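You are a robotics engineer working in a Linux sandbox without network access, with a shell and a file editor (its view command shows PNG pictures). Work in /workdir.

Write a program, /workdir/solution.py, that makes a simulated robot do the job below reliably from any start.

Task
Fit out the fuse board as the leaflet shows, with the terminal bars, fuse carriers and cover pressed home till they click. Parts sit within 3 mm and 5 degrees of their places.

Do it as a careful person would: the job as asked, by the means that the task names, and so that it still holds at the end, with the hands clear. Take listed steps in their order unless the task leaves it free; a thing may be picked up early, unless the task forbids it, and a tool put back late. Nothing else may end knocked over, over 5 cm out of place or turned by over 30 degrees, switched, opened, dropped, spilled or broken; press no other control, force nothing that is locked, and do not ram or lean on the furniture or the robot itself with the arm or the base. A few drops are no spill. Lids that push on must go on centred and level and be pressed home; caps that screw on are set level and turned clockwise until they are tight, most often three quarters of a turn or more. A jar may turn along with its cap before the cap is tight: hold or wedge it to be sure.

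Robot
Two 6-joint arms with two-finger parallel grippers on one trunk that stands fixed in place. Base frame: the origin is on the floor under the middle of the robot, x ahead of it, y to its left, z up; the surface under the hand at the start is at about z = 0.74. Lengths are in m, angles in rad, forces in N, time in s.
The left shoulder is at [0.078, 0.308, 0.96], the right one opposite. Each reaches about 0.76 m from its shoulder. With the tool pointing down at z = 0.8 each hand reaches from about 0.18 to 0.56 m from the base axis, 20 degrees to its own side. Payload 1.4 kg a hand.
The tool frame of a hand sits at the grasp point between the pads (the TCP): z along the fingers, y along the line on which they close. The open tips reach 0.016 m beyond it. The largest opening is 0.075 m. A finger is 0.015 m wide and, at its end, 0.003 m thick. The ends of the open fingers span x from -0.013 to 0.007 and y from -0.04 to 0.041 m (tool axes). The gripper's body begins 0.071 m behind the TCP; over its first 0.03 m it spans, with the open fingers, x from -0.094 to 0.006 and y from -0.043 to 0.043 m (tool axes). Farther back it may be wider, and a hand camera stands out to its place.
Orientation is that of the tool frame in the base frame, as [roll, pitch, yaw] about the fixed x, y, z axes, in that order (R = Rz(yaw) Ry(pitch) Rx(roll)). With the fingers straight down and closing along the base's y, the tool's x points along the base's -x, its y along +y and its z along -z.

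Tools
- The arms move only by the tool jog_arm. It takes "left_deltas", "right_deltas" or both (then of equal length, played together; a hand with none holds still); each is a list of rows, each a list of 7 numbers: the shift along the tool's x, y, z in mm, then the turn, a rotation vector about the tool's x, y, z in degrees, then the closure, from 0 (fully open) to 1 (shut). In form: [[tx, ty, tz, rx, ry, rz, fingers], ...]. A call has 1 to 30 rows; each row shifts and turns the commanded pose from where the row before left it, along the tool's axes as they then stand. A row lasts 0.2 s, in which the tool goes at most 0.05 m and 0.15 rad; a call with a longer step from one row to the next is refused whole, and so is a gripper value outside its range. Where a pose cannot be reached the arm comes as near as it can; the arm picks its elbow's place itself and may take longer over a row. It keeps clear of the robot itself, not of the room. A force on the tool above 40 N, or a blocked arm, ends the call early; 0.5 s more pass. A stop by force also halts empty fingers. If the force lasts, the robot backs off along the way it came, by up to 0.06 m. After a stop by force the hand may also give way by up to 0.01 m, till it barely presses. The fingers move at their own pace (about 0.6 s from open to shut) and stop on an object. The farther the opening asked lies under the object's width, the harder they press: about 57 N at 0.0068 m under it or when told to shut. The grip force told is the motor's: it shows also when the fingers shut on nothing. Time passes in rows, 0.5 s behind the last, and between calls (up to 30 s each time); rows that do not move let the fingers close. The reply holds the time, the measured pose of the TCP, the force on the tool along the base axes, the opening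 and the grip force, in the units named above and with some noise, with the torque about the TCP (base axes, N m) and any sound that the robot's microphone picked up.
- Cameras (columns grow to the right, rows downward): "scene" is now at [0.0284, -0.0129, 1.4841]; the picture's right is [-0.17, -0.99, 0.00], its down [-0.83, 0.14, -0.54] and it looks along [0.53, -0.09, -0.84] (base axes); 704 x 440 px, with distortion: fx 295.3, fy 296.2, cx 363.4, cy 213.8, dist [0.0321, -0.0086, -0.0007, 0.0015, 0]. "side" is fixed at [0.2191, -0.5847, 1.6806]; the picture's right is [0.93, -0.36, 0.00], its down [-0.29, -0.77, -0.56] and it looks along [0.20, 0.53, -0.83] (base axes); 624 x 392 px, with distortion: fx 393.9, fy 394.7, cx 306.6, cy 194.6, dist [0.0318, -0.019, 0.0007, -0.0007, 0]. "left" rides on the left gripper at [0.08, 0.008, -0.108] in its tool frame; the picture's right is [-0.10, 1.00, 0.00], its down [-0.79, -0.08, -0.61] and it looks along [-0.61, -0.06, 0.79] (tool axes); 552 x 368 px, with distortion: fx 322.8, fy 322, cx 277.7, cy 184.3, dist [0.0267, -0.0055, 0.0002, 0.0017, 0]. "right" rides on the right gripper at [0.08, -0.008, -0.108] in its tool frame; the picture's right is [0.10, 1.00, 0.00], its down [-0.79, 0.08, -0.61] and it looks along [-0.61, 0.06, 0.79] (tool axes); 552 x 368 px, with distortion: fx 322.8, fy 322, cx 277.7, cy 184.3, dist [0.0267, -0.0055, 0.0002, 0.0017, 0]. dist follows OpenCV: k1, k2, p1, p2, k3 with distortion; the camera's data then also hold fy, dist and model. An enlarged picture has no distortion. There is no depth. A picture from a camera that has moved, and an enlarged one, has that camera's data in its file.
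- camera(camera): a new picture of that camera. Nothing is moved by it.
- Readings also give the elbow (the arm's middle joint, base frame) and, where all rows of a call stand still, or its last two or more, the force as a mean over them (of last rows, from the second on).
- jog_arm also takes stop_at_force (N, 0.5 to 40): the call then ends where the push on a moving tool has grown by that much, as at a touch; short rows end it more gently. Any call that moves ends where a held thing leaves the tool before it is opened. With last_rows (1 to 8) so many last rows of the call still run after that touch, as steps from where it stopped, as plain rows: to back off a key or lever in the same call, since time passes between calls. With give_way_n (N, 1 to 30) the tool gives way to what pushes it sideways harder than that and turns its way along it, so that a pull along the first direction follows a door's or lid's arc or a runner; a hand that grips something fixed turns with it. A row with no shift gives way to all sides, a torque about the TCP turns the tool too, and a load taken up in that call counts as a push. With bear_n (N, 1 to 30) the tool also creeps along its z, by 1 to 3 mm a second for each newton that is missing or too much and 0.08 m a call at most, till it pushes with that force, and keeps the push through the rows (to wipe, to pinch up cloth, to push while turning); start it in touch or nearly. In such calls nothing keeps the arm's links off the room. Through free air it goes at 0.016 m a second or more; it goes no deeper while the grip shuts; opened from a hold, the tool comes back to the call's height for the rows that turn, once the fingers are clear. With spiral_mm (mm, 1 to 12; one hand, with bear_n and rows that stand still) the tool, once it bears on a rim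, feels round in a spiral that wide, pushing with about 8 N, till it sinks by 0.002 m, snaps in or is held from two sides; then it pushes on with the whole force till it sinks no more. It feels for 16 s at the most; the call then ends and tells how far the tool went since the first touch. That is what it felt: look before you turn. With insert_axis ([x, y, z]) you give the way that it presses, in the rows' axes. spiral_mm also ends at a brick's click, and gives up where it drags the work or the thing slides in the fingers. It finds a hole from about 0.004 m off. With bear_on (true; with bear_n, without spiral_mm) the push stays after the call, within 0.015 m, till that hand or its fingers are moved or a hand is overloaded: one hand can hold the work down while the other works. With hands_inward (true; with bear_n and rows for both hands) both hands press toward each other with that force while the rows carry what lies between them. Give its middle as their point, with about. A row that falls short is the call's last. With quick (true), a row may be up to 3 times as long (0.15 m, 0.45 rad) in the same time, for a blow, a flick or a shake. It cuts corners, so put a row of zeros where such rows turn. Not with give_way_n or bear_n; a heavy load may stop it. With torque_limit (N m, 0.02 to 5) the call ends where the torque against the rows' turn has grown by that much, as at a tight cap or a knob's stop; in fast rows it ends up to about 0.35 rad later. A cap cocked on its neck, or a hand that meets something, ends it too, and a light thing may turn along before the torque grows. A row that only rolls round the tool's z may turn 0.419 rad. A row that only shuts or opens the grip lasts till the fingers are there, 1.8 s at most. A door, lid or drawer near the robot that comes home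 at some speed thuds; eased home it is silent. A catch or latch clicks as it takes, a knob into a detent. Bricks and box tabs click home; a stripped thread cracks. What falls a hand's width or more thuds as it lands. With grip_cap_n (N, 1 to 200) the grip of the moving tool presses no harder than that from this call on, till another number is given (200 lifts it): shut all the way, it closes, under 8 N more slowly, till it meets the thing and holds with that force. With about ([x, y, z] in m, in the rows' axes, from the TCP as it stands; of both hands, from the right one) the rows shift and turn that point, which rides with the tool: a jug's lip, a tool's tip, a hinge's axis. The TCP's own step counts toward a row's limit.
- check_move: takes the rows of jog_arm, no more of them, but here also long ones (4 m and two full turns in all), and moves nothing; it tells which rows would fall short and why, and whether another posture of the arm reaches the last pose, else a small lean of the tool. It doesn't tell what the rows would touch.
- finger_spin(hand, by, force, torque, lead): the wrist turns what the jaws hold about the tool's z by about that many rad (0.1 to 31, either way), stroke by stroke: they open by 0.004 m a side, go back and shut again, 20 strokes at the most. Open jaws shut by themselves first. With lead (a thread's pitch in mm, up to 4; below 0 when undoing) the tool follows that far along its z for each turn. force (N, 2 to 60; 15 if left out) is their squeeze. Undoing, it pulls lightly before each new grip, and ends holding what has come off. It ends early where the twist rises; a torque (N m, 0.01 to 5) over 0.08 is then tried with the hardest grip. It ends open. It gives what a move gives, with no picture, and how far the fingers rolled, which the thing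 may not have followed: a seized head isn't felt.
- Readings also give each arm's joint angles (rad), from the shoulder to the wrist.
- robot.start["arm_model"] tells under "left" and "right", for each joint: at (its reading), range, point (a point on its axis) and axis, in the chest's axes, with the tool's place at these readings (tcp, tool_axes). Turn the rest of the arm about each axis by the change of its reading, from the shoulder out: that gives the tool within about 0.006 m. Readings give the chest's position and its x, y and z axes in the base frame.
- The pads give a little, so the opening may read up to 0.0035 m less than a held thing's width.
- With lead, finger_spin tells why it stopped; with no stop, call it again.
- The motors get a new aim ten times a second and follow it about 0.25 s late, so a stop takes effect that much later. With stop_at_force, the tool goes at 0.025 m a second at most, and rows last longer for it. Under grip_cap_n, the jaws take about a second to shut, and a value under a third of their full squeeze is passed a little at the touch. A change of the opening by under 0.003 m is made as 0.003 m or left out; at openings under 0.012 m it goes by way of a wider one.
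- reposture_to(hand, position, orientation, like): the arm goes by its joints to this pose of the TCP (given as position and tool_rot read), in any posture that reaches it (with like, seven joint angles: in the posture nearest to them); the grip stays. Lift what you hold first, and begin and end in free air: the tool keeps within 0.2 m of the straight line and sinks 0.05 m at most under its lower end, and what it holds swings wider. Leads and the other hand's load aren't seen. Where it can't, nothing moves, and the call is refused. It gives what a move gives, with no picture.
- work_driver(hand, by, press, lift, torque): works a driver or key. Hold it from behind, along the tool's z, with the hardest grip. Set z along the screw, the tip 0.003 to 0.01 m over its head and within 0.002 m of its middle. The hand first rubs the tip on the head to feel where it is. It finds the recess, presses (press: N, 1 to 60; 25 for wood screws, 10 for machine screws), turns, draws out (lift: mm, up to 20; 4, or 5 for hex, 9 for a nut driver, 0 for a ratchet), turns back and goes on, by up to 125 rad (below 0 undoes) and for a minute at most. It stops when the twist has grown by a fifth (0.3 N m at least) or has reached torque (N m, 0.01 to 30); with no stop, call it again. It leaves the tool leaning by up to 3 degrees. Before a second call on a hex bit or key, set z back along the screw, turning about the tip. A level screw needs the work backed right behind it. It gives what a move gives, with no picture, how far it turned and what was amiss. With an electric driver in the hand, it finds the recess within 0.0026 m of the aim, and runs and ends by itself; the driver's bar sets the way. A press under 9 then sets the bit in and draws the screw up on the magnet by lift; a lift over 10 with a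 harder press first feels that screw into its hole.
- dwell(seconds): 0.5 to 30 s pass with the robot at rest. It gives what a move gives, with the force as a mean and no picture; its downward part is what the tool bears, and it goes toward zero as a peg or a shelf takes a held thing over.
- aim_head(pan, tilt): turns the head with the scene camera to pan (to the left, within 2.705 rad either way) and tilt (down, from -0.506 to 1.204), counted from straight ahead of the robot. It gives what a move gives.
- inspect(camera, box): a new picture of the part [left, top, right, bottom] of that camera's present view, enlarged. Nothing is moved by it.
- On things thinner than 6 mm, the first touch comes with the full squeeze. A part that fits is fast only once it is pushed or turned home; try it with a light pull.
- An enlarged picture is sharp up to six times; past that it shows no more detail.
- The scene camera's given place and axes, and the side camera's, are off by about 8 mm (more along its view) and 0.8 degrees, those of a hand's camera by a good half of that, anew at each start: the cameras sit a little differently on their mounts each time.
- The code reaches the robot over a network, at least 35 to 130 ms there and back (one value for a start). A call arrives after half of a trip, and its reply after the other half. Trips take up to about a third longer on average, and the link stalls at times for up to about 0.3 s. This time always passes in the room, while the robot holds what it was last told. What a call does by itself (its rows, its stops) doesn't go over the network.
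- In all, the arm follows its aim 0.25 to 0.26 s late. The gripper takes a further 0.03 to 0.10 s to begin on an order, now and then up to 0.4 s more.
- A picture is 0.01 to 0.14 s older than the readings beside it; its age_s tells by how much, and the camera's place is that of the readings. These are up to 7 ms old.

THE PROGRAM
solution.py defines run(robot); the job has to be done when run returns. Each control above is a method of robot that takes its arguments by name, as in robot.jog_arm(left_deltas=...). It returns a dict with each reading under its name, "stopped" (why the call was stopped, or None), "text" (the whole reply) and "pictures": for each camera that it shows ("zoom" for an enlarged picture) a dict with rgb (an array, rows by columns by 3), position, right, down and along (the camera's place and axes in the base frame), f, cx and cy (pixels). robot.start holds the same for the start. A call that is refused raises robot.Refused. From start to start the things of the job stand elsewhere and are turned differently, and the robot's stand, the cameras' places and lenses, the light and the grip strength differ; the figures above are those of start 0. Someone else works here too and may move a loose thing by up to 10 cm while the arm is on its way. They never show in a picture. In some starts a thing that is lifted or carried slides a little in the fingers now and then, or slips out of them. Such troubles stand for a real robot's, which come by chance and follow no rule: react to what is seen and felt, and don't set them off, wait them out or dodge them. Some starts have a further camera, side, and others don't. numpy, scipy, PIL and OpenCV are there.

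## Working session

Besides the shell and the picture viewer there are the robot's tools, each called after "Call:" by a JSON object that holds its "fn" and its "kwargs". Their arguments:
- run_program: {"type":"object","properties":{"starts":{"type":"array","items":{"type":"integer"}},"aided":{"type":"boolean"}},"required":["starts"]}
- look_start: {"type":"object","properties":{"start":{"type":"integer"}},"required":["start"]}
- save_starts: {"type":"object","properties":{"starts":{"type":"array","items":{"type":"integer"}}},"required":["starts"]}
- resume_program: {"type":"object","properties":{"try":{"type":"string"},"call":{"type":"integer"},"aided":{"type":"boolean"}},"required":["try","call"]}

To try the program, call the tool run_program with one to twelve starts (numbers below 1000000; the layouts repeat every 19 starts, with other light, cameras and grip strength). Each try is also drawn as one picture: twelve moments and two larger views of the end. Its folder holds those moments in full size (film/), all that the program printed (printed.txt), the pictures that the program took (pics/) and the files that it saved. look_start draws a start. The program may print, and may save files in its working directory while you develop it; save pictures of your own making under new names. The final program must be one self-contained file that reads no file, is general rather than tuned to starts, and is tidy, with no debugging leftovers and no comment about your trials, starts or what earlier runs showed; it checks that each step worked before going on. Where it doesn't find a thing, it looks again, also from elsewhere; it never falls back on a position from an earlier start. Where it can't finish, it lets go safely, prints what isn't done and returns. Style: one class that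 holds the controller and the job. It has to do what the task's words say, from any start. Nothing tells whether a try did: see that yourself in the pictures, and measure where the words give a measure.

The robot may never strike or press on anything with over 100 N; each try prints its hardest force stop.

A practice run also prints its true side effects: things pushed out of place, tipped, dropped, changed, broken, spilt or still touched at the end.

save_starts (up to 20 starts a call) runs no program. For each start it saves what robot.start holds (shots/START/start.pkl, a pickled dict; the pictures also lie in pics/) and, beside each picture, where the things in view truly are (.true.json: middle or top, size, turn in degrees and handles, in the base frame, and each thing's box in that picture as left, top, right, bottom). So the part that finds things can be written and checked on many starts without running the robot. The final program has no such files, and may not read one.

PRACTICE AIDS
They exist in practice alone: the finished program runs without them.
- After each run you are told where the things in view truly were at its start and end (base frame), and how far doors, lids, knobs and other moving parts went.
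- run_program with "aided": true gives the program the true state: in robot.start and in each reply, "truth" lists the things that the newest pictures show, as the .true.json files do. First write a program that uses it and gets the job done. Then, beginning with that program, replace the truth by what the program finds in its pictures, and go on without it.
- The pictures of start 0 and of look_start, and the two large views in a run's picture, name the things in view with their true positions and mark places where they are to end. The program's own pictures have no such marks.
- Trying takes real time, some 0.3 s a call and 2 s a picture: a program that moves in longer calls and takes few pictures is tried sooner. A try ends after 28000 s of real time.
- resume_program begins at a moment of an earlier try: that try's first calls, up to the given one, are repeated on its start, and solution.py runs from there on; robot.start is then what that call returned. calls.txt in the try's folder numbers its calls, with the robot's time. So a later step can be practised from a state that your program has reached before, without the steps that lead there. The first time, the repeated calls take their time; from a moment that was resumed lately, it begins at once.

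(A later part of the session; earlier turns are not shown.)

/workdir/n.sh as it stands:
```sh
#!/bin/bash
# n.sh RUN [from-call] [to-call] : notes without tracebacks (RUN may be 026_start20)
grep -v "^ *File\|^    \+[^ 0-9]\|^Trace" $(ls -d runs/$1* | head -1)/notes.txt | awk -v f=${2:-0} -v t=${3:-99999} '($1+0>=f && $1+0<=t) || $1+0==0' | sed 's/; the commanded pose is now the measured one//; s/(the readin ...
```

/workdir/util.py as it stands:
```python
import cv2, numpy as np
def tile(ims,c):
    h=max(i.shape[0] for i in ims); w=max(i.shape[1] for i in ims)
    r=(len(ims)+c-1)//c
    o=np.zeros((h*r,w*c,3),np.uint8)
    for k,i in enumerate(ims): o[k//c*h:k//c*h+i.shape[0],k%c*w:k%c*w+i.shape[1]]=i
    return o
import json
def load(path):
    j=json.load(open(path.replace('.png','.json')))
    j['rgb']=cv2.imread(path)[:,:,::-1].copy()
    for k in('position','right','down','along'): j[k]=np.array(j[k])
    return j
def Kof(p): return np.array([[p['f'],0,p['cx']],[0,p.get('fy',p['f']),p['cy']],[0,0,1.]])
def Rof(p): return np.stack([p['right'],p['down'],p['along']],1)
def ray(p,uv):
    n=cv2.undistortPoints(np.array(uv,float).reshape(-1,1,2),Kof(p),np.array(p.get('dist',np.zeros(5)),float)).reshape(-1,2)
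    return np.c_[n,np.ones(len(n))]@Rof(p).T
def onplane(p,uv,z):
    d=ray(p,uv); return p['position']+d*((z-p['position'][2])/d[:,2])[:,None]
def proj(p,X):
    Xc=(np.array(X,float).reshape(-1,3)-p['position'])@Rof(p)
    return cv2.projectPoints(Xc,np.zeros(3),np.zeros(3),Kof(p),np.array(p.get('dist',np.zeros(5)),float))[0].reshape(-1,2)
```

Call:
{"fn": "run_program", "kwargs": {"starts": [155,156,157,158,159,160,161,162,163,164,165,166]}}

```text
start 155: the program ran to its end; ended at 1420 s after 716 calls; force stops 0; side effects: none; picture: runs/057_start155/film.png
truly, at the start (base frame, m): green fuse shield middle [0.391, 0.178, 0.747], turned -110.0 degrees; red fuse shield middle [0.48, 0.28, 0.747], turned -76.0 degrees; white fuse shield middle [0.456, 0.426, 0.747], turned -110.0 degrees; blue fuse shield middle [0.4, 0.233, 0.747], turned -93.0 degrees; red fuse shield middle [0.58, 0.292, 0.747], turned -75.0 degrees; yellow fuse shield middle [0.435, 0.346, 0.747], turned -66.0 degrees; white fuse shield middle [0.621, 0.382, 0.747], turned -122.0 degrees; blue fuse shield middle [0.579, 0.241, 0.747], turned -80.0 degrees; green fuse carrier middle [0.428, -0.414, 0.767], turned -72.0 degrees; red fuse carrier middle [0.379, -0.266, 0.767], turned -72.0 degrees; white fuse carrier middle [0.471, -0.29, 0.767], turned -72.0 degrees; blue fuse carrier middle [0.412, -0.365, 0.767], turned -72.0 degrees; red fuse carrier middle [0.504, -0.389, 0.767], turned -72.0 degrees; yellow fuse carrier middle [0.455, -0.241, 0.767], turned -72.0 degrees; white fuse carrier middle [0.396, -0.316, 0.767], turned -72.0 degrees; blue fuse carrier middle [0.488, -0.34, 0.767], turned -72.0 degrees
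truly, at the end (base frame, m): green fuse shield middle [0.528, 0.128, 0.788], turned -90.0 degrees; red fuse shield middle [0.528, 0.016, 0.788], turned -90.0 degrees; white fuse shield middle [0.528, 0.072, 0.788], turned -90.0 degrees; blue fuse shield middle [0.528, 0.044, 0.788], turned -90.0 degrees; red fuse shield middle [0.528, 0.1, 0.788], turned -90.0 degrees; yellow fuse shield middle [0.528, -0.012, 0.788], turned -90.0 degrees; white fuse shield middle [0.528, -0.04, 0.788], turned -90.0 degrees; blue fuse shield middle [0.528, -0.068, 0.788], turned -90.0 degrees; green fuse carrier middle [0.528, 0.129, 0.796], turned -90.0 degrees; red fuse carrier middle [0.528, 0.101, 0.796], turned -90.0 degrees; white fuse carrier middle [0.528, 0.073, 0.796], turned -90.0 degrees; blue fuse carrier middle [0.528, -0.068, 0.796], turned -91.0 degrees; red fuse carrier middle [0.528, 0.017, 0.796], turned -90.0 degrees; yellow fuse carrier middle [0.528, -0.011, 0.796], turned -90.0 degrees; white fuse carrier middle [0.528, -0.039, 0.796], turned -90.0 degrees; blue fuse carrier middle [0.528, 0.045, 0.796], turned -90.0 degrees
The fuse board is fitted out.

start 156: the program ran to its end; ended at 1407 s after 678 calls; force stops 0; side effects: none; picture: runs/057_start156/film.png
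truly, at the start (base frame, m): green fuse shield middle [0.397, 0.244, 0.747], turned -80.0 degrees; red fuse shield middle [0.591, 0.338, 0.747], turned -69.0 degrees; white fuse shield middle [0.396, 0.338, 0.747], turned -107.0 degrees; blue fuse shield middle [0.345, 0.158, 0.747], turned -62.0 degrees; red fuse shield middle [0.475, 0.255, 0.747], turned -88.0 degrees; yellow fuse shield middle [0.485, 0.298, 0.747], turned -91.0 degrees; white fuse shield middle [0.678, 0.357, 0.747], turned -72.0 degrees; blue fuse shield middle [0.439, 0.189, 0.747], turned -57.0 degrees; green fuse carrier middle [0.459, -0.413, 0.767], turned -92.0 degrees; red fuse carrier middle [0.464, -0.257, 0.767], turned -92.0 degrees; white fuse carrier middle [0.542, -0.312, 0.767], turned -92.0 degrees; blue fuse carrier middle [0.46, -0.361, 0.767], turned -92.0 degrees; red fuse carrier middle [0.538, -0.416, 0.767], turned -92.0 degrees; yellow fuse carrier middle [0.544, -0.26, 0.767], turned -92.0 degrees; white fuse carrier middle [0.462, -0.309, 0.767], turned -92.0 degrees; blue fuse carrier middle [0.54, -0.364, 0.767], turned -92.0 degrees
truly, at the end (base frame, m): green fuse shield middle [0.528, 0.128, 0.788], turned -90.0 degrees; red fuse shield middle [0.528, 0.016, 0.788], turned -90.0 degrees; white fuse shield middle [0.528, 0.072, 0.788], turned -90.0 degrees; blue fuse shield middle [0.528, 0.044, 0.788], turned -90.0 degrees; red fuse shield middle [0.528, 0.1, 0.788], turned -90.0 degrees; yellow fuse shield middle [0.528, -0.012, 0.788], turned -90.0 degrees; white fuse shield middle [0.528, -0.04, 0.788], turned -90.0 degrees; blue fuse shield middle [0.528, -0.068, 0.788], turned -90.0 degrees; green fuse carrier middle [0.528, 0.129, 0.797], turned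 -90.0 degrees; red fuse carrier middle [0.528, 0.101, 0.796], turned -90.0 degrees; white fuse carrier middle [0.528, -0.039, 0.796], turned -90.0 degrees; blue fuse carrier middle [0.528, 0.045, 0.796], turned -90.0 degrees; red fuse carrier middle [0.528, 0.017, 0.796], turned -90.0 degrees; yellow fuse carrier middle [0.528, -0.011, 0.796], turned -90.0 degrees; white fuse carrier middle [0.528, 0.073, 0.796], turned -90.0 degrees; blue fuse carrier middle [0.528, -0.067, 0.796], turned -90.0 degrees
green shield of way 1: the green shield is not where it was
white shield of way 3: the white shield is not where it was
The fuse board is fitted out.

start 157: the program ran to its end; ended at 1350 s after 675 calls; force stops 0; side effects: none; picture: runs/057_start157/film.png
truly, at the start (base frame, m): green fuse shield middle [0.36, 0.224, 0.747], turned -67.0 degrees; red fuse shield middle [0.466, 0.296, 0.747], turned -81.0 degrees; white fuse shield middle [0.478, 0.437, 0.747], turned -97.0 degrees; blue fuse shield middle [0.446, 0.242, 0.747], turned -82.0 degrees; red fuse shield middle [0.562, 0.322, 0.747], turned -85.0 degrees; yellow fuse shield middle [0.485, 0.383, 0.747], turned -82.0 degrees; white fuse shield middle [0.575, 0.416, 0.747], turned -89.0 degrees; blue fuse shield middle [0.537, 0.221, 0.747], turned -77.0 degrees; green fuse carrier middle [0.399, -0.423, 0.767], turned -88.0 degrees; red fuse carrier middle [0.392, -0.267, 0.767], turned -88.0 degrees; white fuse carrier middle [0.474, -0.316, 0.767], turned -88.0 degrees; blue fuse carrier middle [0.397, -0.371, 0.767], turned -88.0 degrees; red fuse carrier middle [0.479, -0.42, 0.767], turned -88.0 degrees; yellow fuse carrier middle [0.472, -0.264, 0.767], turned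 -88.0 degrees; white fuse carrier middle [0.394, -0.319, 0.767], turned -88.0 degrees; blue fuse carrier middle [0.477, -0.368, 0.767], turned -88.0 degrees
truly, at the end (base frame, m): green fuse shield middle [0.528, 0.128, 0.788], turned -90.0 degrees; red fuse shield middle [0.528, 0.016, 0.788], turned -90.0 degrees; white fuse shield middle [0.528, 0.072, 0.788], turned -90.0 degrees; blue fuse shield middle [0.528, 0.044, 0.788], turned -90.0 degrees; red fuse shield middle [0.528, 0.1, 0.788], turned -90.0 degrees; yellow fuse shield middle [0.528, -0.012, 0.788], turned -90.0 degrees; white fuse shield middle [0.528, -0.04, 0.788], turned -90.0 degrees; blue fuse shield middle [0.528, -0.068, 0.788], turned -90.0 degrees; green fuse carrier middle [0.528, 0.129, 0.797], turned -90.0 degrees; red fuse carrier middle [0.528, 0.101, 0.797], turned -90.0 degrees; white fuse carrier middle [0.528, -0.039, 0.796], turned -90.0 degrees; blue fuse carrier middle [0.528, 0.045, 0.796], turned -90.0 degrees; red fuse carrier middle [0.528, 0.017, 0.796], turned -90.0 degrees; yellow fuse carrier middle [0.528, -0.011, 0.796], turned -90.0 degrees; white fuse carrier middle [0.528, 0.073, 0.796], turned -90.0 degrees; blue fuse carrier middle [0.528, -0.067, 0.796], turned -90.0 degrees
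The fuse board is fitted out.

start 158: the program ran to its end; ended at 1888 s after 861 calls; force stops 0; side effects: none; picture: runs/057_start158/film.png
truly, at the start (base frame, m): green fuse shield middle [0.388, 0.202, 0.747], turned -64.0 degrees; red fuse shield middle [0.604, 0.342, 0.747], turned -94.0 degrees; white fuse shield middle [0.474, 0.411, 0.747], turned -91.0 degrees; blue fuse shield middle [0.483, 0.258, 0.747], turned -69.0 degrees; red fuse shield middle [0.561, 0.282, 0.747], turned -96.0 degrees; yellow fuse shield middle [0.372, 0.31, 0.747], turned -76.0 degrees; white fuse shield middle [0.556, 0.42, 0.747], turned -106.0 degrees; blue fuse shield middle [0.588, 0.229, 0.747], turned -77.0 degrees; green fuse carrier middle [0.526, -0.442, 0.767], turned -60.0 degrees; red fuse carrier middle [0.448, -0.307, 0.767], turned -60.0 degrees; white fuse carrier middle [0.543, -0.312, 0.767], turned -60.0 degrees; blue fuse carrier middle [0.5, -0.397, 0.767], turned -60.0 degrees; red fuse carrier middle [0.595, -0.402, 0.767], turned -60.0 degrees; yellow fuse carrier middle [0.517, -0.267, 0.767], turned -60.0 degrees; white fuse carrier middle [0.474, -0.352, 0.767], turned -60.0 degrees; blue fuse carrier middle [0.569, -0.357, 0.767], turned -60.0 degrees
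truly, at the end (base frame, m): green fuse shield middle [0.528, 0.128, 0.788], turned -90.0 degrees; red fuse shield middle [0.528, 0.016, 0.788], turned -90.0 degrees; white fuse shield middle [0.528, 0.072, 0.788], turned -90.0 degrees; blue fuse shield middle [0.528, -0.068, 0.788], turned -90.0 degrees; red fuse shield middle [0.528, 0.1, 0.788], turned -90.0 degrees; yellow fuse shield middle [0.528, -0.012, 0.788], turned -90.0 degrees; white fuse shield middle [0.528, -0.04, 0.788], turned -90.0 degrees; blue fuse shield middle [0.528, 0.044, 0.788], turned -90.0 degrees; green fuse carrier middle [0.528, 0.129, 0.797], turned -90.0 degrees; red fuse carrier middle [0.528, 0.101, 0.797], turned -90.0 degrees; white fuse carrier middle [0.528, 0.073, 0.796], turned -90.0 degrees; blue fuse carrier middle [0.528, -0.067, 0.796], turned -90.0 degrees; red fuse carrier middle [0.528, 0.017, 0.796], turned -90.0 degrees; yellow fuse carrier middle [0.528, -0.011, 0.796], turned -90.0 degrees; white fuse carrier middle [0.528, -0.039, 0.796], turned -90.0 degrees; blue fuse carrier middle [0.528, 0.045, 0.796], turned -90.0 degrees
terminal bar 1: the right arm was stopped: stopped in row 2 (right hand): the held thing left the tool; the commanded pose is now the measured one
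terminal bar 2: the fingers missed the brass bar
terminal bar 2: the fingers missed the brass bar
terminal bar 2: the right arm was stopped: stopped in row 5 (right hand): the held thing left the tool; the commanded pose is now the measured one
The fuse board is fitted out.

start 159: the program ran to its end; ended at 1306 s after 645 calls; force stops 0; side effects: none; picture: runs/057_start159/film.png
truly, at the start (base frame, m): green fuse shield middle [0.4, 0.253, 0.747], turned -104.0 degrees; red fuse shield middle [0.544, 0.335, 0.747], turned -82.0 degrees; white fuse shield middle [0.536, 0.441, 0.747], turned -111.0 degrees; blue fuse shield middle [0.475, 0.239, 0.747], turned -112.0 degrees; red fuse shield middle [0.553, 0.288, 0.747], turned -90.0 degrees; yellow fuse shield middle [0.391, 0.349, 0.747], turned -72.0 degrees; white fuse shield middle [0.471, 0.369, 0.747], turned -70.0 degrees; blue fuse shield middle [0.559, 0.237, 0.747], turned -90.0 degrees; green fuse carrier middle [0.462, -0.404, 0.767], turned -76.0 degrees; red fuse carrier middle [0.426, -0.252, 0.767], turned -76.0 degrees; white fuse carrier middle [0.516, -0.284, 0.767], turned -76.0 degrees; blue fuse carrier middle [0.45, -0.353, 0.767], turned -76.0 degrees; red fuse carrier middle [0.54, -0.385, 0.767], turned -76.0 degrees; yellow fuse carrier middle [0.503, -0.233, 0.767], turned -76.0 degrees; white fuse carrier middle [0.438, -0.303, 0.767], turned -76.0 degrees; blue fuse carrier middle [0.528, -0.334, 0.767], turned -76.0 degrees
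truly, at the end (base frame, m): green fuse shield middle [0.528, 0.128, 0.788], turned -90.0 degrees; red fuse shield middle [0.528, 0.1, 0.788], turned -90.0 degrees; white fuse shield middle [0.528, -0.04, 0.788], turned -90.0 degrees; blue fuse shield middle [0.528, 0.044, 0.788], turned -90.0 degrees; red fuse shield middle [0.528, 0.016, 0.788], turned -90.0 degrees; yellow fuse shield middle [0.528, -0.012, 0.788], turned -90.0 degrees; white fuse shield middle [0.528, 0.072, 0.788], turned -90.0 degrees; blue fuse shield middle [0.528, -0.068, 0.788], turned -90.0 degrees; green fuse carrier middle [0.528, 0.129, 0.797], turned -90.0 degrees; red fuse carrier middle [0.528, 0.101, 0.796], turned -90.0 degrees; white fuse carrier middle [0.528, 0.073, 0.797], turned -90.0 degrees; blue fuse carrier middle [0.528, 0.045, 0.796], turned -90.0 degrees; red fuse carrier middle [0.528, 0.017, 0.796], turned -91.0 degrees; yellow fuse carrier middle [0.528, -0.011, 0.796], turned -90.0 degrees; white fuse carrier middle [0.528, -0.039, 0.796], turned -90.0 degrees; blue fuse carrier middle [0.528, -0.067, 0.796], turned -90.0 degrees
terminal bar 1: the brass bar is not where it was
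The fuse board is fitted out.

start 160: the program ran to its end; ended at 1509 s after 738 calls; force stops 0; side effects: none; picture: runs/057_start160/film.png
truly, at the start (base frame, m): green fuse shield middle [0.393, 0.3, 0.747], turned -81.0 degrees; red fuse shield middle [0.553, 0.339, 0.747], turned -87.0 degrees; white fuse shield middle [0.408, 0.395, 0.747], turned -75.0 degrees; blue fuse shield middle [0.403, 0.117, 0.747], turned -92.0 degrees; red fuse shield middle [0.479, 0.255, 0.747], turned -76.0 degrees; yellow fuse shield middle [0.48, 0.38, 0.747], turned -94.0 degrees; white fuse shield middle [0.541, 0.427, 0.747], turned -105.0 degrees; blue fuse shield middle [0.553, 0.235, 0.747], turned -103.0 degrees; green fuse carrier middle [0.488, -0.386, 0.767], turned -85.0 degrees; red fuse carrier middle [0.476, -0.231, 0.767], turned -85.0 degrees; white fuse carrier middle [0.56, -0.276, 0.767], turned -85.0 degrees; blue fuse carrier middle [0.484, -0.334, 0.767], turned -85.0 degrees; red fuse carrier middle [0.568, -0.38, 0.767], turned -85.0 degrees; yellow fuse carrier middle [0.555, -0.224, 0.767], turned -85.0 degrees; white fuse carrier middle [0.48, -0.282, 0.767], turned -85.0 degrees; blue fuse carrier middle [0.564, -0.328, 0.767], turned -85.0 degrees
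truly, at the end (base frame, m): green fuse shield middle [0.528, 0.128, 0.788], turned -90.0 degrees; red fuse shield middle [0.528, 0.1, 0.788], turned -90.0 degrees; white fuse shield middle [0.528, 0.072, 0.788], turned -90.0 degrees; blue fuse shield middle [0.528, 0.044, 0.788], turned -90.0 degrees; red fuse shield middle [0.528, 0.016, 0.788], turned -90.0 degrees; yellow fuse shield middle [0.528, -0.012, 0.788], turned -90.0 degrees; white fuse shield middle [0.528, -0.04, 0.788], turned -90.0 degrees; blue fuse shield middle [0.528, -0.068, 0.788], turned -90.0 degrees; green fuse carrier middle [0.528, 0.129, 0.796], turned -90.0 degrees; red fuse carrier middle [0.528, 0.101, 0.796], turned -90.0 degrees; white fuse carrier middle [0.528, 0.073, 0.796], turned -90.0 degrees; blue fuse carrier middle [0.528, -0.068, 0.796], turned -91.0 degrees; red fuse carrier middle [0.528, 0.017, 0.796], turned -90.0 degrees; yellow fuse carrier middle [0.528, -0.011, 0.797], turned -90.0 degrees; white fuse carrier middle [0.528, -0.039, 0.796], turned -90.0 degrees; blue fuse carrier middle [0.528, 0.045, 0.796], turned -90.0 degrees
terminal bar 1: the brass bar is not where it was
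The fuse board is fitted out.

start 161: the program ran to its end; ended at 634 s after 264 calls; force stops 0; side effects: none; picture: runs/057_start161/film.png
truly, at the start (base frame, m): green fuse shield middle [0.437, 0.285, 0.747], turned -84.0 degrees; red fuse shield middle [0.592, 0.341, 0.747], turned -78.0 degrees; white fuse shield middle [0.405, 0.413, 0.747], turned -85.0 degrees; blue fuse shield middle [0.407, 0.146, 0.747], turned -99.0 degrees; red fuse shield middle [0.469, 0.234, 0.747], turned -77.0 degrees; yellow fuse shield middle [0.463, 0.34, 0.747], turned -76.0 degrees; white fuse shield middle [0.519, 0.441, 0.747], turned -78.0 degrees; blue fuse shield middle [0.573, 0.229, 0.747], turned -104.0 degrees; green fuse carrier middle [0.398, -0.415, 0.767], turned -103.0 degrees; red fuse carrier middle [0.433, -0.263, 0.767], turned -103.0 degrees; white fuse carrier middle [0.499, -0.332, 0.767], turned -103.0 degrees; blue fuse carrier middle [0.41, -0.365, 0.767], turned -103.0 degrees; red fuse carrier middle [0.476, -0.433, 0.767], turned -103.0 degrees; yellow fuse carrier middle [0.511, -0.281, 0.767], turned -103.0 degrees; white fuse carrier middle [0.421, -0.314, 0.767], turned -103.0 degrees; blue fuse carrier middle [0.488, -0.382, 0.767], turned -103.0 degrees
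truly, at the end (base frame, m): green fuse shield middle [0.437, 0.285, 0.747], turned -84.0 degrees; red fuse shield middle [0.592, 0.341, 0.747], turned -78.0 degrees; white fuse shield middle [0.405, 0.413, 0.747], turned -85.0 degrees; blue fuse shield middle [0.407, 0.146, 0.747], turned -99.0 degrees; red fuse shield middle [0.469, 0.234, 0.747], turned -77.0 degrees; yellow fuse shield middle [0.463, 0.34, 0.747], turned -76.0 degrees; white fuse shield middle [0.519, 0.441, 0.747], turned -78.0 degrees; blue fuse shield middle [0.573, 0.229, 0.747], turned -104.0 degrees; green fuse carrier middle [0.398, -0.415, 0.767], turned -103.0 degrees; red fuse carrier middle [0.433, -0.263, 0.767], turned -103.0 degrees; white fuse carrier middle [0.499, -0.332, 0.767], turned -103.0 degrees; blue fuse carrier middle [0.41, -0.365, 0.767], turned -103.0 degrees; red fuse carrier middle [0.476, -0.433, 0.767], turned -103.0 degrees; yellow fuse carrier middle [0.511, -0.281, 0.767], turned -103.0 degrees; white fuse carrier middle [0.421, -0.314, 0.767], turned -103.0 degrees; blue fuse carrier middle [0.488, -0.382, 0.767], turned -103.0 degrees
terminal bar 1: the terminal bar 1 does not click
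terminal bar 1: the terminal bar 1 does not click
terminal bar 1: the terminal bar 1 does not click
terminal bar 1: the terminal bar 1 does not click
terminal bar 1: the terminal bar 1 does not click
terminal bar 1: the terminal bar 1 does not click
terminal bar 1: the terminal bar 1 does not click
Stopping: the terminal bar 1 could not be fitted.
Not done: terminal bar 1, terminal bar 2, green shield of way 1, red shield of way 2, white shield of way 3, blue shield of way 4, red shield of way 5, yellow shield of way 6, white shield of way 7, blue shield of way 8, green carrier of way 1, red carrier of way 2, white carrier of way 3, blue carrier of way 4, red carrier of way 5, yellow carrier of way 6, white carrier of way 7, blue carrier of way 8, cover.

start 162: the program ran to its end; ended at 1538 s after 744 calls; force stops 0; side effects: none; picture: runs/057_start162/film.png
truly, at the start (base frame, m): green fuse shield middle [0.416, 0.286, 0.747], turned -72.0 degrees; red fuse shield middle [0.589, 0.334, 0.747], turned -90.0 degrees; white fuse shield middle [0.428, 0.402, 0.747], turned -89.0 degrees; blue fuse shield middle [0.334, 0.128, 0.747], turned -61.0 degrees; red fuse shield middle [0.489, 0.275, 0.747], turned -113.0 degrees; yellow fuse shield middle [0.576, 0.278, 0.747], turned -92.0 degrees; white fuse shield middle [0.582, 0.419, 0.747], turned -114.0 degrees; blue fuse shield middle [0.664, 0.19, 0.747], turned -121.0 degrees; green fuse carrier middle [0.346, -0.343, 0.767], turned -122.0 degrees; red fuse carrier middle [0.428, -0.21, 0.767], turned -122.0 degrees; white fuse carrier middle [0.469, -0.297, 0.767], turned -122.0 degrees; blue fuse carrier middle [0.374, -0.299, 0.767], turned -122.0 degrees; red fuse carrier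 middle [0.414, -0.385, 0.767], turned -122.0 degrees; yellow fuse carrier middle [0.496, -0.252, 0.767], turned -122.0 degrees; white fuse carrier middle [0.401, -0.255, 0.767], turned -122.0 degrees; blue fuse carrier middle [0.442, -0.341, 0.767], turned -122.0 degrees
truly, at the end (base frame, m): green fuse shield middle [0.528, 0.128, 0.788], turned -90.0 degrees; red fuse shield middle [0.528, 0.016, 0.788], turned -90.0 degrees; white fuse shield middle [0.528, 0.072, 0.788], turned -90.0 degrees; blue fuse shield middle [0.528, 0.044, 0.788], turned -90.0 degrees; red fuse shield middle [0.528, 0.1, 0.788], turned -90.0 degrees; yellow fuse shield middle [0.528, -0.012, 0.788], turned -90.0 degrees; white fuse shield middle [0.528, -0.04, 0.788], turned -90.0 degrees; blue fuse shield middle [0.528, -0.068, 0.788], turned -90.0 degrees; green fuse carrier middle [0.528, 0.129, 0.796], turned -90.0 degrees; red fuse carrier middle [0.528, 0.1, 0.796], turned -90.0 degrees; white fuse carrier middle [0.528, -0.039, 0.796], turned -90.0 degrees; blue fuse carrier middle [0.528, 0.045, 0.796], turned -90.0 degrees; red fuse carrier middle [0.528, 0.017, 0.796], turned -90.0 degrees; yellow fuse carrier middle [0.528, -0.011, 0.796], turned -90.0 degrees; white fuse carrier middle [0.528, 0.072, 0.797], turned -90.0 degrees; blue fuse carrier middle [0.528, -0.068, 0.796], turned -91.0 degrees
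The blue shield of way 8 does not lie flat and is fitted anew.
blue shield of way 8: the fingers do not get down beside the blue shield of way 8
The blue shield of way 8 does not lie flat and is fitted anew.
The fuse board is fitted out.

start 163: the program ran to its end; ended at 1403 s after 720 calls; force stops 0; side effects: none; picture: runs/057_start163/film.png
truly, at the start (base frame, m): green fuse shield middle [0.395, 0.228, 0.747], turned -70.0 degrees; red fuse shield middle [0.565, 0.344, 0.747], turned -92.0 degrees; white fuse shield middle [0.381, 0.398, 0.747], turned -102.0 degrees; blue fuse shield middle [0.466, 0.237, 0.747], turned -94.0 degrees; red fuse shield middle [0.549, 0.296, 0.747], turned -106.0 degrees; yellow fuse shield middle [0.415, 0.296, 0.747], turned -89.0 degrees; white fuse shield middle [0.512, 0.433, 0.747], turned -111.0 degrees; blue fuse shield middle [0.546, 0.235, 0.747], turned -83.0 degrees; green fuse carrier middle [0.377, -0.398, 0.767], turned -76.0 degrees; red fuse carrier middle [0.34, -0.247, 0.767], turned -76.0 degrees; white fuse carrier middle [0.43, -0.278, 0.767], turned -76.0 degrees; blue fuse carrier middle [0.365, -0.348, 0.767], turned -76.0 degrees; red fuse carrier middle [0.455, -0.379, 0.767], turned -76.0 degrees; yellow fuse carrier middle [0.418, -0.228, 0.767], turned -76.0 degrees; white fuse carrier middle [0.352, -0.297, 0.767], turned -76.0 degrees; blue fuse carrier middle [0.443, -0.329, 0.767], turned -76.0 degrees
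truly, at the end (base frame, m): green fuse shield middle [0.528, 0.128, 0.788], turned -90.0 degrees; red fuse shield middle [0.528, 0.016, 0.788], turned -90.0 degrees; white fuse shield middle [0.528, 0.072, 0.788], turned -90.0 degrees; blue fuse shield middle [0.528, 0.044, 0.788], turned -90.0 degrees; red fuse shield middle [0.528, 0.1, 0.789], turned -90.0 degrees; yellow fuse shield middle [0.528, -0.012, 0.788], turned -90.0 degrees; white fuse shield middle [0.528, -0.04, 0.788], turned -90.0 degrees; blue fuse shield middle [0.528, -0.068, 0.788], turned -90.0 degrees; green fuse carrier middle [0.528, 0.129, 0.797], turned -90.0 degrees; red fuse carrier middle [0.528, 0.017, 0.797], turned -90.0 degrees; white fuse carrier middle [0.528, 0.073, 0.797], turned -90.0 degrees; blue fuse carrier middle [0.528, -0.067, 0.796], turned -90.0 degrees; red fuse carrier middle [0.528, 0.101, 0.797], turned -90.0 degrees; yellow fuse carrier middle [0.528, -0.011, 0.796], turned -90.0 degrees; white fuse carrier middle [0.528, -0.039, 0.796], turned -90.0 degrees; blue fuse carrier middle [0.528, 0.045, 0.796], turned -90.0 degrees
terminal bar 1: the brass bar is not where it was
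The fuse board is fitted out.

start 164: the program ran to its end; ended at 1331 s after 640 calls; force stops 0; side effects: none; picture: runs/057_start164/film.png
truly, at the start (base frame, m): green fuse shield middle [0.374, 0.182, 0.747], turned -119.0 degrees; red fuse shield middle [0.636, 0.235, 0.747], turned -126.0 degrees; white fuse shield middle [0.377, 0.415, 0.747], turned -113.0 degrees; blue fuse shield middle [0.49, 0.277, 0.747], turned -94.0 degrees; red fuse shield middle [0.638, 0.317, 0.747], turned -120.0 degrees; yellow fuse shield middle [0.372, 0.351, 0.747], turned -116.0 degrees; white fuse shield middle [0.59, 0.416, 0.747], turned -89.0 degrees; blue fuse shield middle [0.518, 0.217, 0.747], turned -79.0 degrees; green fuse carrier middle [0.351, -0.374, 0.767], turned -104.0 degrees; red fuse carrier middle [0.387, -0.223, 0.767], turned -104.0 degrees; white fuse carrier middle [0.453, -0.292, 0.767], turned -104.0 degrees; blue fuse carrier middle [0.363, -0.324, 0.767], turned -104.0 degrees; red fuse carrier middle [0.428, -0.393, 0.767], turned -104.0 degrees; yellow fuse carrier middle [0.465, -0.242, 0.767], turned -104.0 degrees; white fuse carrier middle [0.375, -0.273, 0.767], turned -104.0 degrees; blue fuse carrier middle [0.441, -0.343, 0.767], turned -104.0 degrees
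truly, at the end (base frame, m): green fuse shield middle [0.528, 0.128, 0.788], turned -90.0 degrees; red fuse shield middle [0.528, 0.1, 0.788], turned -90.0 degrees; white fuse shield middle [0.528, 0.072, 0.788], turned -90.0 degrees; blue fuse shield middle [0.528, 0.044, 0.788], turned -90.0 degrees; red fuse shield middle [0.528, 0.016, 0.788], turned -90.0 degrees; yellow fuse shield middle [0.528, -0.012, 0.788], turned -90.0 degrees; white fuse shield middle [0.528, -0.04, 0.788], turned -90.0 degrees; blue fuse shield middle [0.528, -0.068, 0.788], turned -90.0 degrees; green fuse carrier middle [0.528, 0.129, 0.797], turned -90.0 degrees; red fuse carrier middle [0.528, 0.101, 0.796], turned -90.0 degrees; white fuse carrier middle [0.528, -0.039, 0.796], turned -90.0 degrees; blue fuse carrier middle [0.528, 0.045, 0.796], turned -90.0 degrees; red fuse carrier middle [0.528, 0.017, 0.796], turned -90.0 degrees; yellow fuse carrier middle [0.528, -0.011, 0.796], turned -90.0 degrees; white fuse carrier middle [0.528, 0.073, 0.796], turned -90.0 degrees; blue fuse carrier middle [0.528, -0.067, 0.796], turned -91.0 degrees
The fuse board is fitted out.

start 165: the program ran to its end; ended at 1456 s after 713 calls; force stops 0; side effects: none; picture: runs/057_start165/film.png
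truly, at the start (base frame, m): green fuse shield middle [0.466, 0.294, 0.747], turned -74.0 degrees; red fuse shield middle [0.586, 0.337, 0.747], turned -88.0 degrees; white fuse shield middle [0.391, 0.362, 0.747], turned -106.0 degrees; blue fuse shield middle [0.392, 0.253, 0.747], turned -122.0 degrees; red fuse shield middle [0.465, 0.214, 0.747], turned -100.0 degrees; yellow fuse shield middle [0.485, 0.386, 0.747], turned -116.0 degrees; white fuse shield middle [0.587, 0.389, 0.747], turned -95.0 degrees; blue fuse shield middle [0.564, 0.22, 0.747], turned -89.0 degrees; green fuse carrier middle [0.372, -0.409, 0.767], turned -105.0 degrees; red fuse carrier middle [0.412, -0.258, 0.767], turned -105.0 degrees; white fuse carrier middle [0.476, -0.329, 0.767], turned -105.0 degrees; blue fuse carrier middle [0.386, -0.359, 0.767], turned -105.0 degrees; red fuse carrier middle [0.45, -0.429, 0.767], turned -105.0 degrees; yellow fuse carrier middle [0.489, -0.278, 0.767], turned -105.0 degrees; white fuse carrier middle [0.399, -0.309, 0.767], turned -105.0 degrees; blue fuse carrier middle [0.463, -0.379, 0.767], turned -105.0 degrees
truly, at the end (base frame, m): green fuse shield middle [0.528, 0.128, 0.788], turned -90.0 degrees; red fuse shield middle [0.528, 0.016, 0.788], turned -90.0 degrees; white fuse shield middle [0.528, 0.072, 0.788], turned -90.0 degrees; blue fuse shield middle [0.528, 0.044, 0.788], turned -90.0 degrees; red fuse shield middle [0.528, 0.1, 0.788], turned -90.0 degrees; yellow fuse shield middle [0.528, -0.012, 0.788], turned -90.0 degrees; white fuse shield middle [0.528, -0.04, 0.788], turned -90.0 degrees; blue fuse shield middle [0.528, -0.068, 0.788], turned -90.0 degrees; green fuse carrier middle [0.528, 0.129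, 0.796], turned -90.0 degrees; red fuse carrier middle [0.528, 0.101, 0.796], turned -90.0 degrees; white fuse carrier middle [0.528, 0.073, 0.797], turned -91.0 degrees; blue fuse carrier middle [0.528, 0.045, 0.796], turned -90.0 degrees; red fuse carrier middle [0.528, 0.017, 0.796], turned -90.0 degrees; yellow fuse carrier middle [0.528, -0.011, 0.796], turned -91.0 degrees; white fuse carrier middle [0.528, -0.039, 0.796], turned -90.0 degrees; blue fuse carrier middle [0.528, -0.067, 0.796], turned -91.0 degrees
The blue shield of way 8 does not lie flat and is fitted anew.
blue shield of way 8: the fingers missed the blue shield
The blue shield of way 8 does not lie flat and is fitted anew.
The fuse board is fitted out.

start 166: the program ran to its end; ended at 1404 s after 697 calls; force stops 0; side effects: none; picture: runs/057_start166/film.png
truly, at the start (base frame, m): green fuse shield middle [0.336, 0.272, 0.747], turned -98.0 degrees; red fuse shield middle [0.553, 0.347, 0.747], turned -84.0 degrees; white fuse shield middle [0.523, 0.445, 0.747], turned -96.0 degrees; blue fuse shield middle [0.459, 0.284, 0.747], turned -110.0 degrees; red fuse shield middle [0.491, 0.215, 0.747], turned -89.0 degrees; yellow fuse shield middle [0.462, 0.372, 0.747], turned -77.0 degrees; white fuse shield middle [0.61, 0.432, 0.747], turned -75.0 degrees; blue fuse shield middle [0.589, 0.224, 0.747], turned -114.0 degrees; green fuse carrier middle [0.515, -0.423, 0.767], turned -79.0 degrees; red fuse carrier middle [0.486, -0.27, 0.767], turned -79.0 degrees; white fuse carrier middle [0.574, -0.306, 0.767], turned -79.0 degrees; blue fuse carrier middle [0.505, -0.372, 0.767], turned -79.0 degrees; red fuse carrier middle [0.593, -0.408, 0.767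], turned -79.0 degrees; yellow fuse carrier middle [0.564, -0.255, 0.767], turned -79.0 degrees; white fuse carrier middle [0.495, -0.321, 0.767], turned -79.0 degrees; blue fuse carrier middle [0.584, -0.357, 0.767], turned -79.0 degrees
truly, at the end (base frame, m): green fuse shield middle [0.528, 0.128, 0.788], turned -90.0 degrees; red fuse shield middle [0.528, 0.1, 0.788], turned -90.0 degrees; white fuse shield middle [0.528, 0.072, 0.788], turned -90.0 degrees; blue fuse shield middle [0.528, 0.044, 0.788], turned -90.0 degrees; red fuse shield middle [0.528, 0.016, 0.788], turned -90.0 degrees; yellow fuse shield middle [0.528, -0.012, 0.788], turned -90.0 degrees; white fuse shield middle [0.528, -0.04, 0.788], turned -90.0 degrees; blue fuse shield middle [0.528, -0.068, 0.788], turned -90.0 degrees; green fuse carrier middle [0.528, 0.129, 0.797], turned -90.0 degrees; red fuse carrier middle [0.528, 0.101, 0.796], turned -90.0 degrees; white fuse carrier middle [0.528, 0.073, 0.796], turned -90.0 degrees; blue fuse carrier middle [0.528, -0.068, 0.796], turned -90.0 degrees; red fuse carrier middle [0.528, 0.017, 0.796], turned -90.0 degrees; yellow fuse carrier middle [0.528, -0.011, 0.796], turned -90.0 degrees; white fuse carrier middle [0.528, -0.039, 0.796], turned -90.0 degrees; blue fuse carrier middle [0.528, 0.045, 0.796], turned -90.0 degrees
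The fuse board is fitted out.
```

```bash
cd /workdir; ./n.sh 057_start161 | grep -v "stock\|  settle" | sed -n '14,110p' | cut -c1-140
```

```text
  46   104 loose 0.72 0.92 [-0.8 3.6 -3.9 -0.2 -0.4 -0.1]
  48   107 loose 0.71 0.75 [0.8 -0.4 0.6 -0.2 -0.1 0.2]
  50   114 gripped [0.7 -0.4 1.8] 8.80
  57   129 bear 2 [0.0 0.0] [0.3 -0.3 1.9] [0.5 0.1 1.9] [-0.0 -0.0 -0.1] None
  58   130 eased [0.3 0.5 1.2]
  60   134 == terminal bar 1 left -25 0 0 24.00 44.47 tilt 6.00
  68   156 loose 0.63 0.83 [2.6 -2.3 0.7 0.4 0.1 -0.1]
  70   160 loose 0.60 0.68 [-0.0 -1.0 0.2 0.0 -0.0 -0.0]
  72   166 gripped [0.8 -0.3 0.1] 9.50
  79   186 held 0.77 0.81 [0.3 -1.0 0.6 -0.3 0.2 0.1]
  79   186 held 0.81 0.92 [0.1 -2.0 2.9 -4.5 0.1 -0.2]
  79   186 board 0.82 0.77 [-0.4 0.4 -1.4 0.1 0.4 -0.0] [0.2 0.2 0.3 0.2 0.1 0.1]
  83   194 held 0.75 0.72 [0.3 -0.9 0.4 -0.3 0.2 0.2]
  83   194 held 0.83 0.92 [0.0 -2.3 3.4 -5.5 0.1 0.0]
  83   194 board 0.81 0.78 [-0.8 -0.0 -1.1 0.2 0.1 -0.0] [0.2 0.2 0.3 0.2 0.1 0.1]
  83   194 off [-1.1 -0.2 15.5]
  87   204 bear 4 [0.0 0.0] [-1.3 0.8 4.4] [-0.3 0.1 3.6] [0.0 0.0 0.1] False
  88   205 eased [0.0 0.0 2.3]
  93   212 checkpoint
  93   212 == push terminal bar 1 left False 0 [-11.8 -43.9 -28.4] 17.90
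  97   219 board 0.83 0.60 [-0.7 0.9 0.1 -0.0 -0.1 -0.1] [0.1 0.2 0.3 0.2 0.2 0.1]
  97   219 seated 0.55 0.48 [-0.3 1.1 1.9 -0.1 -1.5 -0.3]
 100   226 down [0.9 -0.2 4.9]
 101   228 bear 4 [0.0 0.0] [0.3 -1.4 5.7] [0.3 0.3 5.1] [0.2 -0.1 -0.3] False
 102   230 bear 10 [0.0 0.0] [1.0 0.1 11.4] [-0.2 0.7 5.9] [-0.1 -0.2 0.2] False
 103   232 bear 14 [0.0 0.0] [-0.8 0.3 15.1] [-0.3 1.7 6.6] [-0.4 -0.4 0.3] False
 104   233 bear 18 [0.0 0.0] [-2.0 0.6 18.4] [-1.9 1.7 6.7] [-0.7 -0.4 0.9] False
 105   235 TEXT stopped in row 5 (left hand): the arm was blocked (hand on something outside)
 106   236 bear 21 [0.0 0.0] [-9.5 5.8 -0.7] [2.1 1.0 4.5] [-1.0 -2.4 0.4] False
 107   241 TEXT stopped in row 20 (left hand): the arm was blocked (hand on something outside)
 108   242 bear 24 [0.0 0.0] [1.2 -1.9 0.2] [4.5 0.8 5.0] [-1.1 -3.5 -0.1] False
 109   247 TEXT stopped in row 22 (left hand): the arm was blocked (hand on something outside)
 110   248 bear 27 [0.0 0.0] [-2.4 1.4 0.2] [1.7 0.4 4.4] [-1.1 -3.4 0.4] False
 115   254 MISHAP the terminal bar 1 does not click
 122   264 survey 18
 123   286 checkpoint
 123   286 == push terminal bar 1 left False 0 [-4.6 -34.8 -14.5] 17.77
 126   294 board 0.86 0.71 [-0.6 0.1 -0.4 -0.0 -0.0 0.0] [0.2 0.3 0.3 0.2 0.2 0.1]
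 126   294 seated 0.54 0.59 [-0.1 1.8 2.0 0.9 -0.3 -0.3]
 128   300 down [3.3 -1.3 4.9]
 129   302 bear 4 [0.0 0.0] [-2.1 2.0 5.0] [3.1 -0.8 5.1] [0.3 -0.7 -0.3] False
 130   304 bear 10 [0.0 0.0] [-3.8 0.8 10.4] [2.3 -0.5 6.0] [0.2 -0.3 0.0] False
 131   306 bear 14 [0.0 0.0] [2.7 -1.8 14.5] [2.2 0.3 7.2] [-0.2 -0.3 0.1] False
 132   307 bear 18 [0.0 0.0] [-0.3 -0.7 19.9] [-0.1 0.8 7.0] [-0.5 -0.4 0.4] False
 133   309 TEXT stopped in row 5 (left hand): the arm was blocked (hand on something outside)
 134   310 bear 21 [0.0 0.0] [0.8 0.3 -0.8] [5.5 -0.7 4.5] [-0.5 -2.1 0.1] False
 135   315 TEXT stopped in row 20 (left hand): the arm was blocked (hand on something outside)
 136   316 bear 24 [0.0 0.0] [-8.3 4.8 0.4] [14.6 -2.7 -9.3] [0.8 -3.3 -1.7] False
 139   320 MISHAP the terminal bar 1 does not click
 145   330 survey 18
 146   348 checkpoint
 146   348 == push terminal bar 1 left False 0 [7.9 -29.3 29.3] 17.76
 149   357 board 0.76 0.67 [-0.5 -0.0 -0.2 0.0 0.2 0.2] [0.2 0.2 0.4 0.1 0.2 0.1]
 149   357 seated 0.58 0.65 [0.3 0.6 1.9 3.0 3.0 0.3]
 152   364 down [1.0 -0.4 4.4]
 153   366 bear 4 [0.0 0.0] [0.8 -0.5 4.1] [0.7 -0.4 5.3] [-0.0 -0.2 0.0] False
 154   368 bear 10 [0.0 0.0] [-2.7 1.0 11.6] [-0.4 -0.1 6.0] [-0.1 -0.0 0.1] False
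 155   369 bear 14 [0.0 0.0] [0.0 -0.2 15.7] [-0.9 -0.0 6.7] [-0.1 -0.1 0.1] False
 156   371 bear 18 [0.0 0.0] [-4.0 1.0 19.0] [-2.4 1.0 7.1] [-0.0 0.4 0.0] False
 157   372 bear 21 [0.0 0.0] [-2.1 0.5 23.4] [-4.0 2.4 5.8] [0.0 0.9 0.0] False
 158   374 TEXT stopped in row 4 (left hand): the arm was blocked (hand on something outside)
 159   375 bear 24 [0.0 0.0] [6.2 -2.6 0.2] [1.3 -1.7 4.8] [0.2 -1.1 0.1] False
 163   380 MISHAP the terminal bar 1 does not click
 169   389 survey 18
 170   409 checkpoint
 170   409 == push terminal bar 1 right False 0 [-11.8 -43.9 -28.4] 10.69
 175   420 board 0.84 0.75 [-0.8 1.3 -1.3 -0.1 0.1 0.0] [0.3 0.3 0.5 0.3 0.3 0.1]
 175   420 seated 0.56 0.61 [-1.1 2.1 2.8 1.0 -1.0 -0.6]
 177   426 down [0.5 0.9 5.6]
 178   428 bear 4 [0.0 0.0] [0.9 1.8 5.1] [0.5 0.5 5.8] [-0.0 -0.2 -0.0] False
 179   430 bear 10 [0.0 0.0] [-4.1 -3.5 10.3] [-0.8 0.3 5.3] [-0.0 0.2 -0.0] False
 180   432 TEXT stopped in row 6 (right hand): the arm was blocked (hand on something outside)
 181   433 bear 14 [0.0 0.0] [9.0 6.2 0.1] [2.4 3.1 6.5] [-0.0 -1.3 0.3] False
 186   440 MISHAP the terminal bar 1 does not click
 193   451 survey 18
 194   470 checkpoint
 194   470 == push terminal bar 1 left False 0 [0.0 -30.0 0.0] 17.75
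 198   480 board 0.86 0.62 [0.8 -0.6 0.4 0.1 -0.0 0.1] [0.2 0.2 0.2 0.2 0.2 0.1]
 198   480 seated 0.57 0.67 [0.3 2.0 1.9 2.2 2.4 -0.3]
 200   486 down [1.3 0.3 4.1]
 201   487 bear 4 [0.0 0.0] [1.1 -0.4 5.5] [0.5 0.4 4.9] [0.1 -0.1 -0.0] False
 202   489 bear 10 [0.0 0.0] [1.8 -0.7 12.1] [-0.5 -0.2 6.1] [-0.2 -0.2 0.2] False
 203   491 bear 14 [0.0 0.0] [-1.4 0.9 16.1] [-0.6 0.9 6.7] [-0.2 0.0 0.3] False
 204   492 bear 18 [0.0 0.0] [-1.2 0.4 20.2] [-1.7 1.4 7.3] [-0.4 0.3 0.3] False
 205   494 bear 21 [0.0 0.0] [-1.2 -0.1 23.3] [-4.1 2.2 5.9] [-0.8 0.8 0.6] False
 206   495 TEXT stopped in row 4 (left hand): the arm was blocked (hand on something outside)
 207   496 bear 24 [0.0 0.0] [-6.2 2.8 -1.5] [1.4 0.1 4.3] [-0.8 -0.6 0.4] False
 212   503 MISHAP the terminal bar 1 does not click
 218   512 survey 18
 219   532 checkpoint
 219   532 == push terminal bar 1 left False 0 [3.9 -29.8 14.7] 17.75
 222   540 board 0.88 0.65 [-0.1 0.4 -0.1 0.0 0.0 0.1] [0.2 0.2 0.3 0.1 0.2 0.1]
 222   540 seated 0.62 0.70 [0.5 1.4 1.9 2.6 1.5 -0.1]
 224   546 down [1.4 -0.7 4.3]
 225   548 bear 4 [0.0 0.0] [-2.0 0.7 5.2] [0.5 -0.9 4.7] [0.1 -0.5 -0.0] False
 226   550 bear 10 [0.0 0.0] [-4.6 1.0 11.2] [-0.4 -0.5 5.7] [-0.1 0.2 0.2] False
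 227   551 bear 14 [0.0 0.0] [-1.3 0.2 16.3] [-0.8 0.0 6.3] [-0.0 0.2 0.1] False
```

```bash
cd /workdir; for s in 162 165; do echo $s; ./n.sh 057_start$s | awk '/== blue shield of way 8/{p=1} /== green carrier/{p=0} p' | grep "seated\|bear\|== \|MISH\|eased" | cut -c1-130; done
```

```text
162
 343   728 == blue shield of way 8 left 35 0 0 36.00 41.37 tilt 0.00
 363   767 bear 4 [0.0 0.0] [0.9 -2.4 3.6] [1.2 0.4 0.1] [-0.2 0.0 0.0] False
 364   768 eased [1.8 0.4 -0.9]
 367   773 seated 0.81 0.84 [-0.2 0.5 0.7 5.6 0.8 -0.1]
 370   776 seated 0.88 0.86 [0.0 0.5 -0.7 0.1 -0.1 -0.3]
 374   786 == out blue shield of way 8 [1.8 -2.0 5.9]
 374   786 MISHAP the fingers do not get down beside the blue shield of way 8
 385   817 seated 0.87 0.79 [-0.2 0.4 -0.7 0.0 -0.1 -0.1]
 389   827 == out blue shield of way 8 [0.3 -1.1 2.9]
 399   848 bear 2 [0.0 0.0] [-6.2 0.8 1.4] [0.7 -0.1 2.6] [-0.1 -0.2 0.0] None
 400   849 eased [0.8 -2.1 2.7]
 405   856 == blue shield of way 8 left 40 0 0 30.00 81.10 tilt 0.00
 422   888 bear 4 [0.0 0.0] [2.3 -1.3 4.2] [1.1 0.6 0.9] [-0.1 -0.4 0.1] False
 423   889 eased [1.1 0.2 -0.4]
 428   895 seated 0.79 0.97 [-0.6 1.0 -0.0 1.5 0.3 0.1]
165
 319   653 == blue shield of way 8 left 35 0 0 36.00 30.45 tilt 0.00
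 341   694 bear 4 [0.0 0.0] [-1.1 1.4 4.5] [1.2 -0.2 4.8] [0.1 -0.4 -0.2] False
 354   719 bear 4 [0.0 0.0] [3.3 -3.1 7.1] [-1.2 -1.5 6.5] [0.1 -0.2 0.2] False
 365   740 bear 4 [0.0 0.0] [-3.0 3.3 3.0] [-0.2 0.1 -0.1] [-0.0 0.4 -0.1] False
 366   741 eased [0.7 0.3 -0.9]
 369   746 seated 0.82 0.83 [-0.4 0.6 1.2 6.3 -0.6 0.2]
 371   748 seated 0.82 0.89 [-0.4 0.7 1.3 6.7 -0.4 0.1]
 374   756 == out blue shield of way 8 [0.5 -0.9 3.2]
 376   759 MISHAP the fingers missed the blue shield
 387   789 seated 0.85 0.84 [0.1 0.3 -0.2 -0.3 0.5 -0.1]
 391   799 == out blue shield of way 8 [-0.2 0.1 -1.0]
 401   818 bear 2 [0.0 0.0] [3.1 -1.0 2.7] [-1.9 -1.2 0.2] [0.0 0.3 0.0] None
 402   819 eased [-1.7 0.0 -0.3]
 405   824 == blue shield of way 8 left 35 0 0 36.00 70.71 tilt 0.00
 423   856 bear 4 [0.0 0.0] [-6.4 5.5 4.2] [1.9 1.8 -0.7] [-0.2 -0.2 -0.3] False
 424   857 eased [1.4 0.3 -0.9]
 428   863 seated 0.79 0.88 [-0.5 1.1 1.0 3.3 0.2 0.1]
```

```bash
cd /workdir; python3 show.py 057_start161 83,97,126,149,175,222 3 60,0,500,260 1.4 nofit
```

```text
(no output)
```

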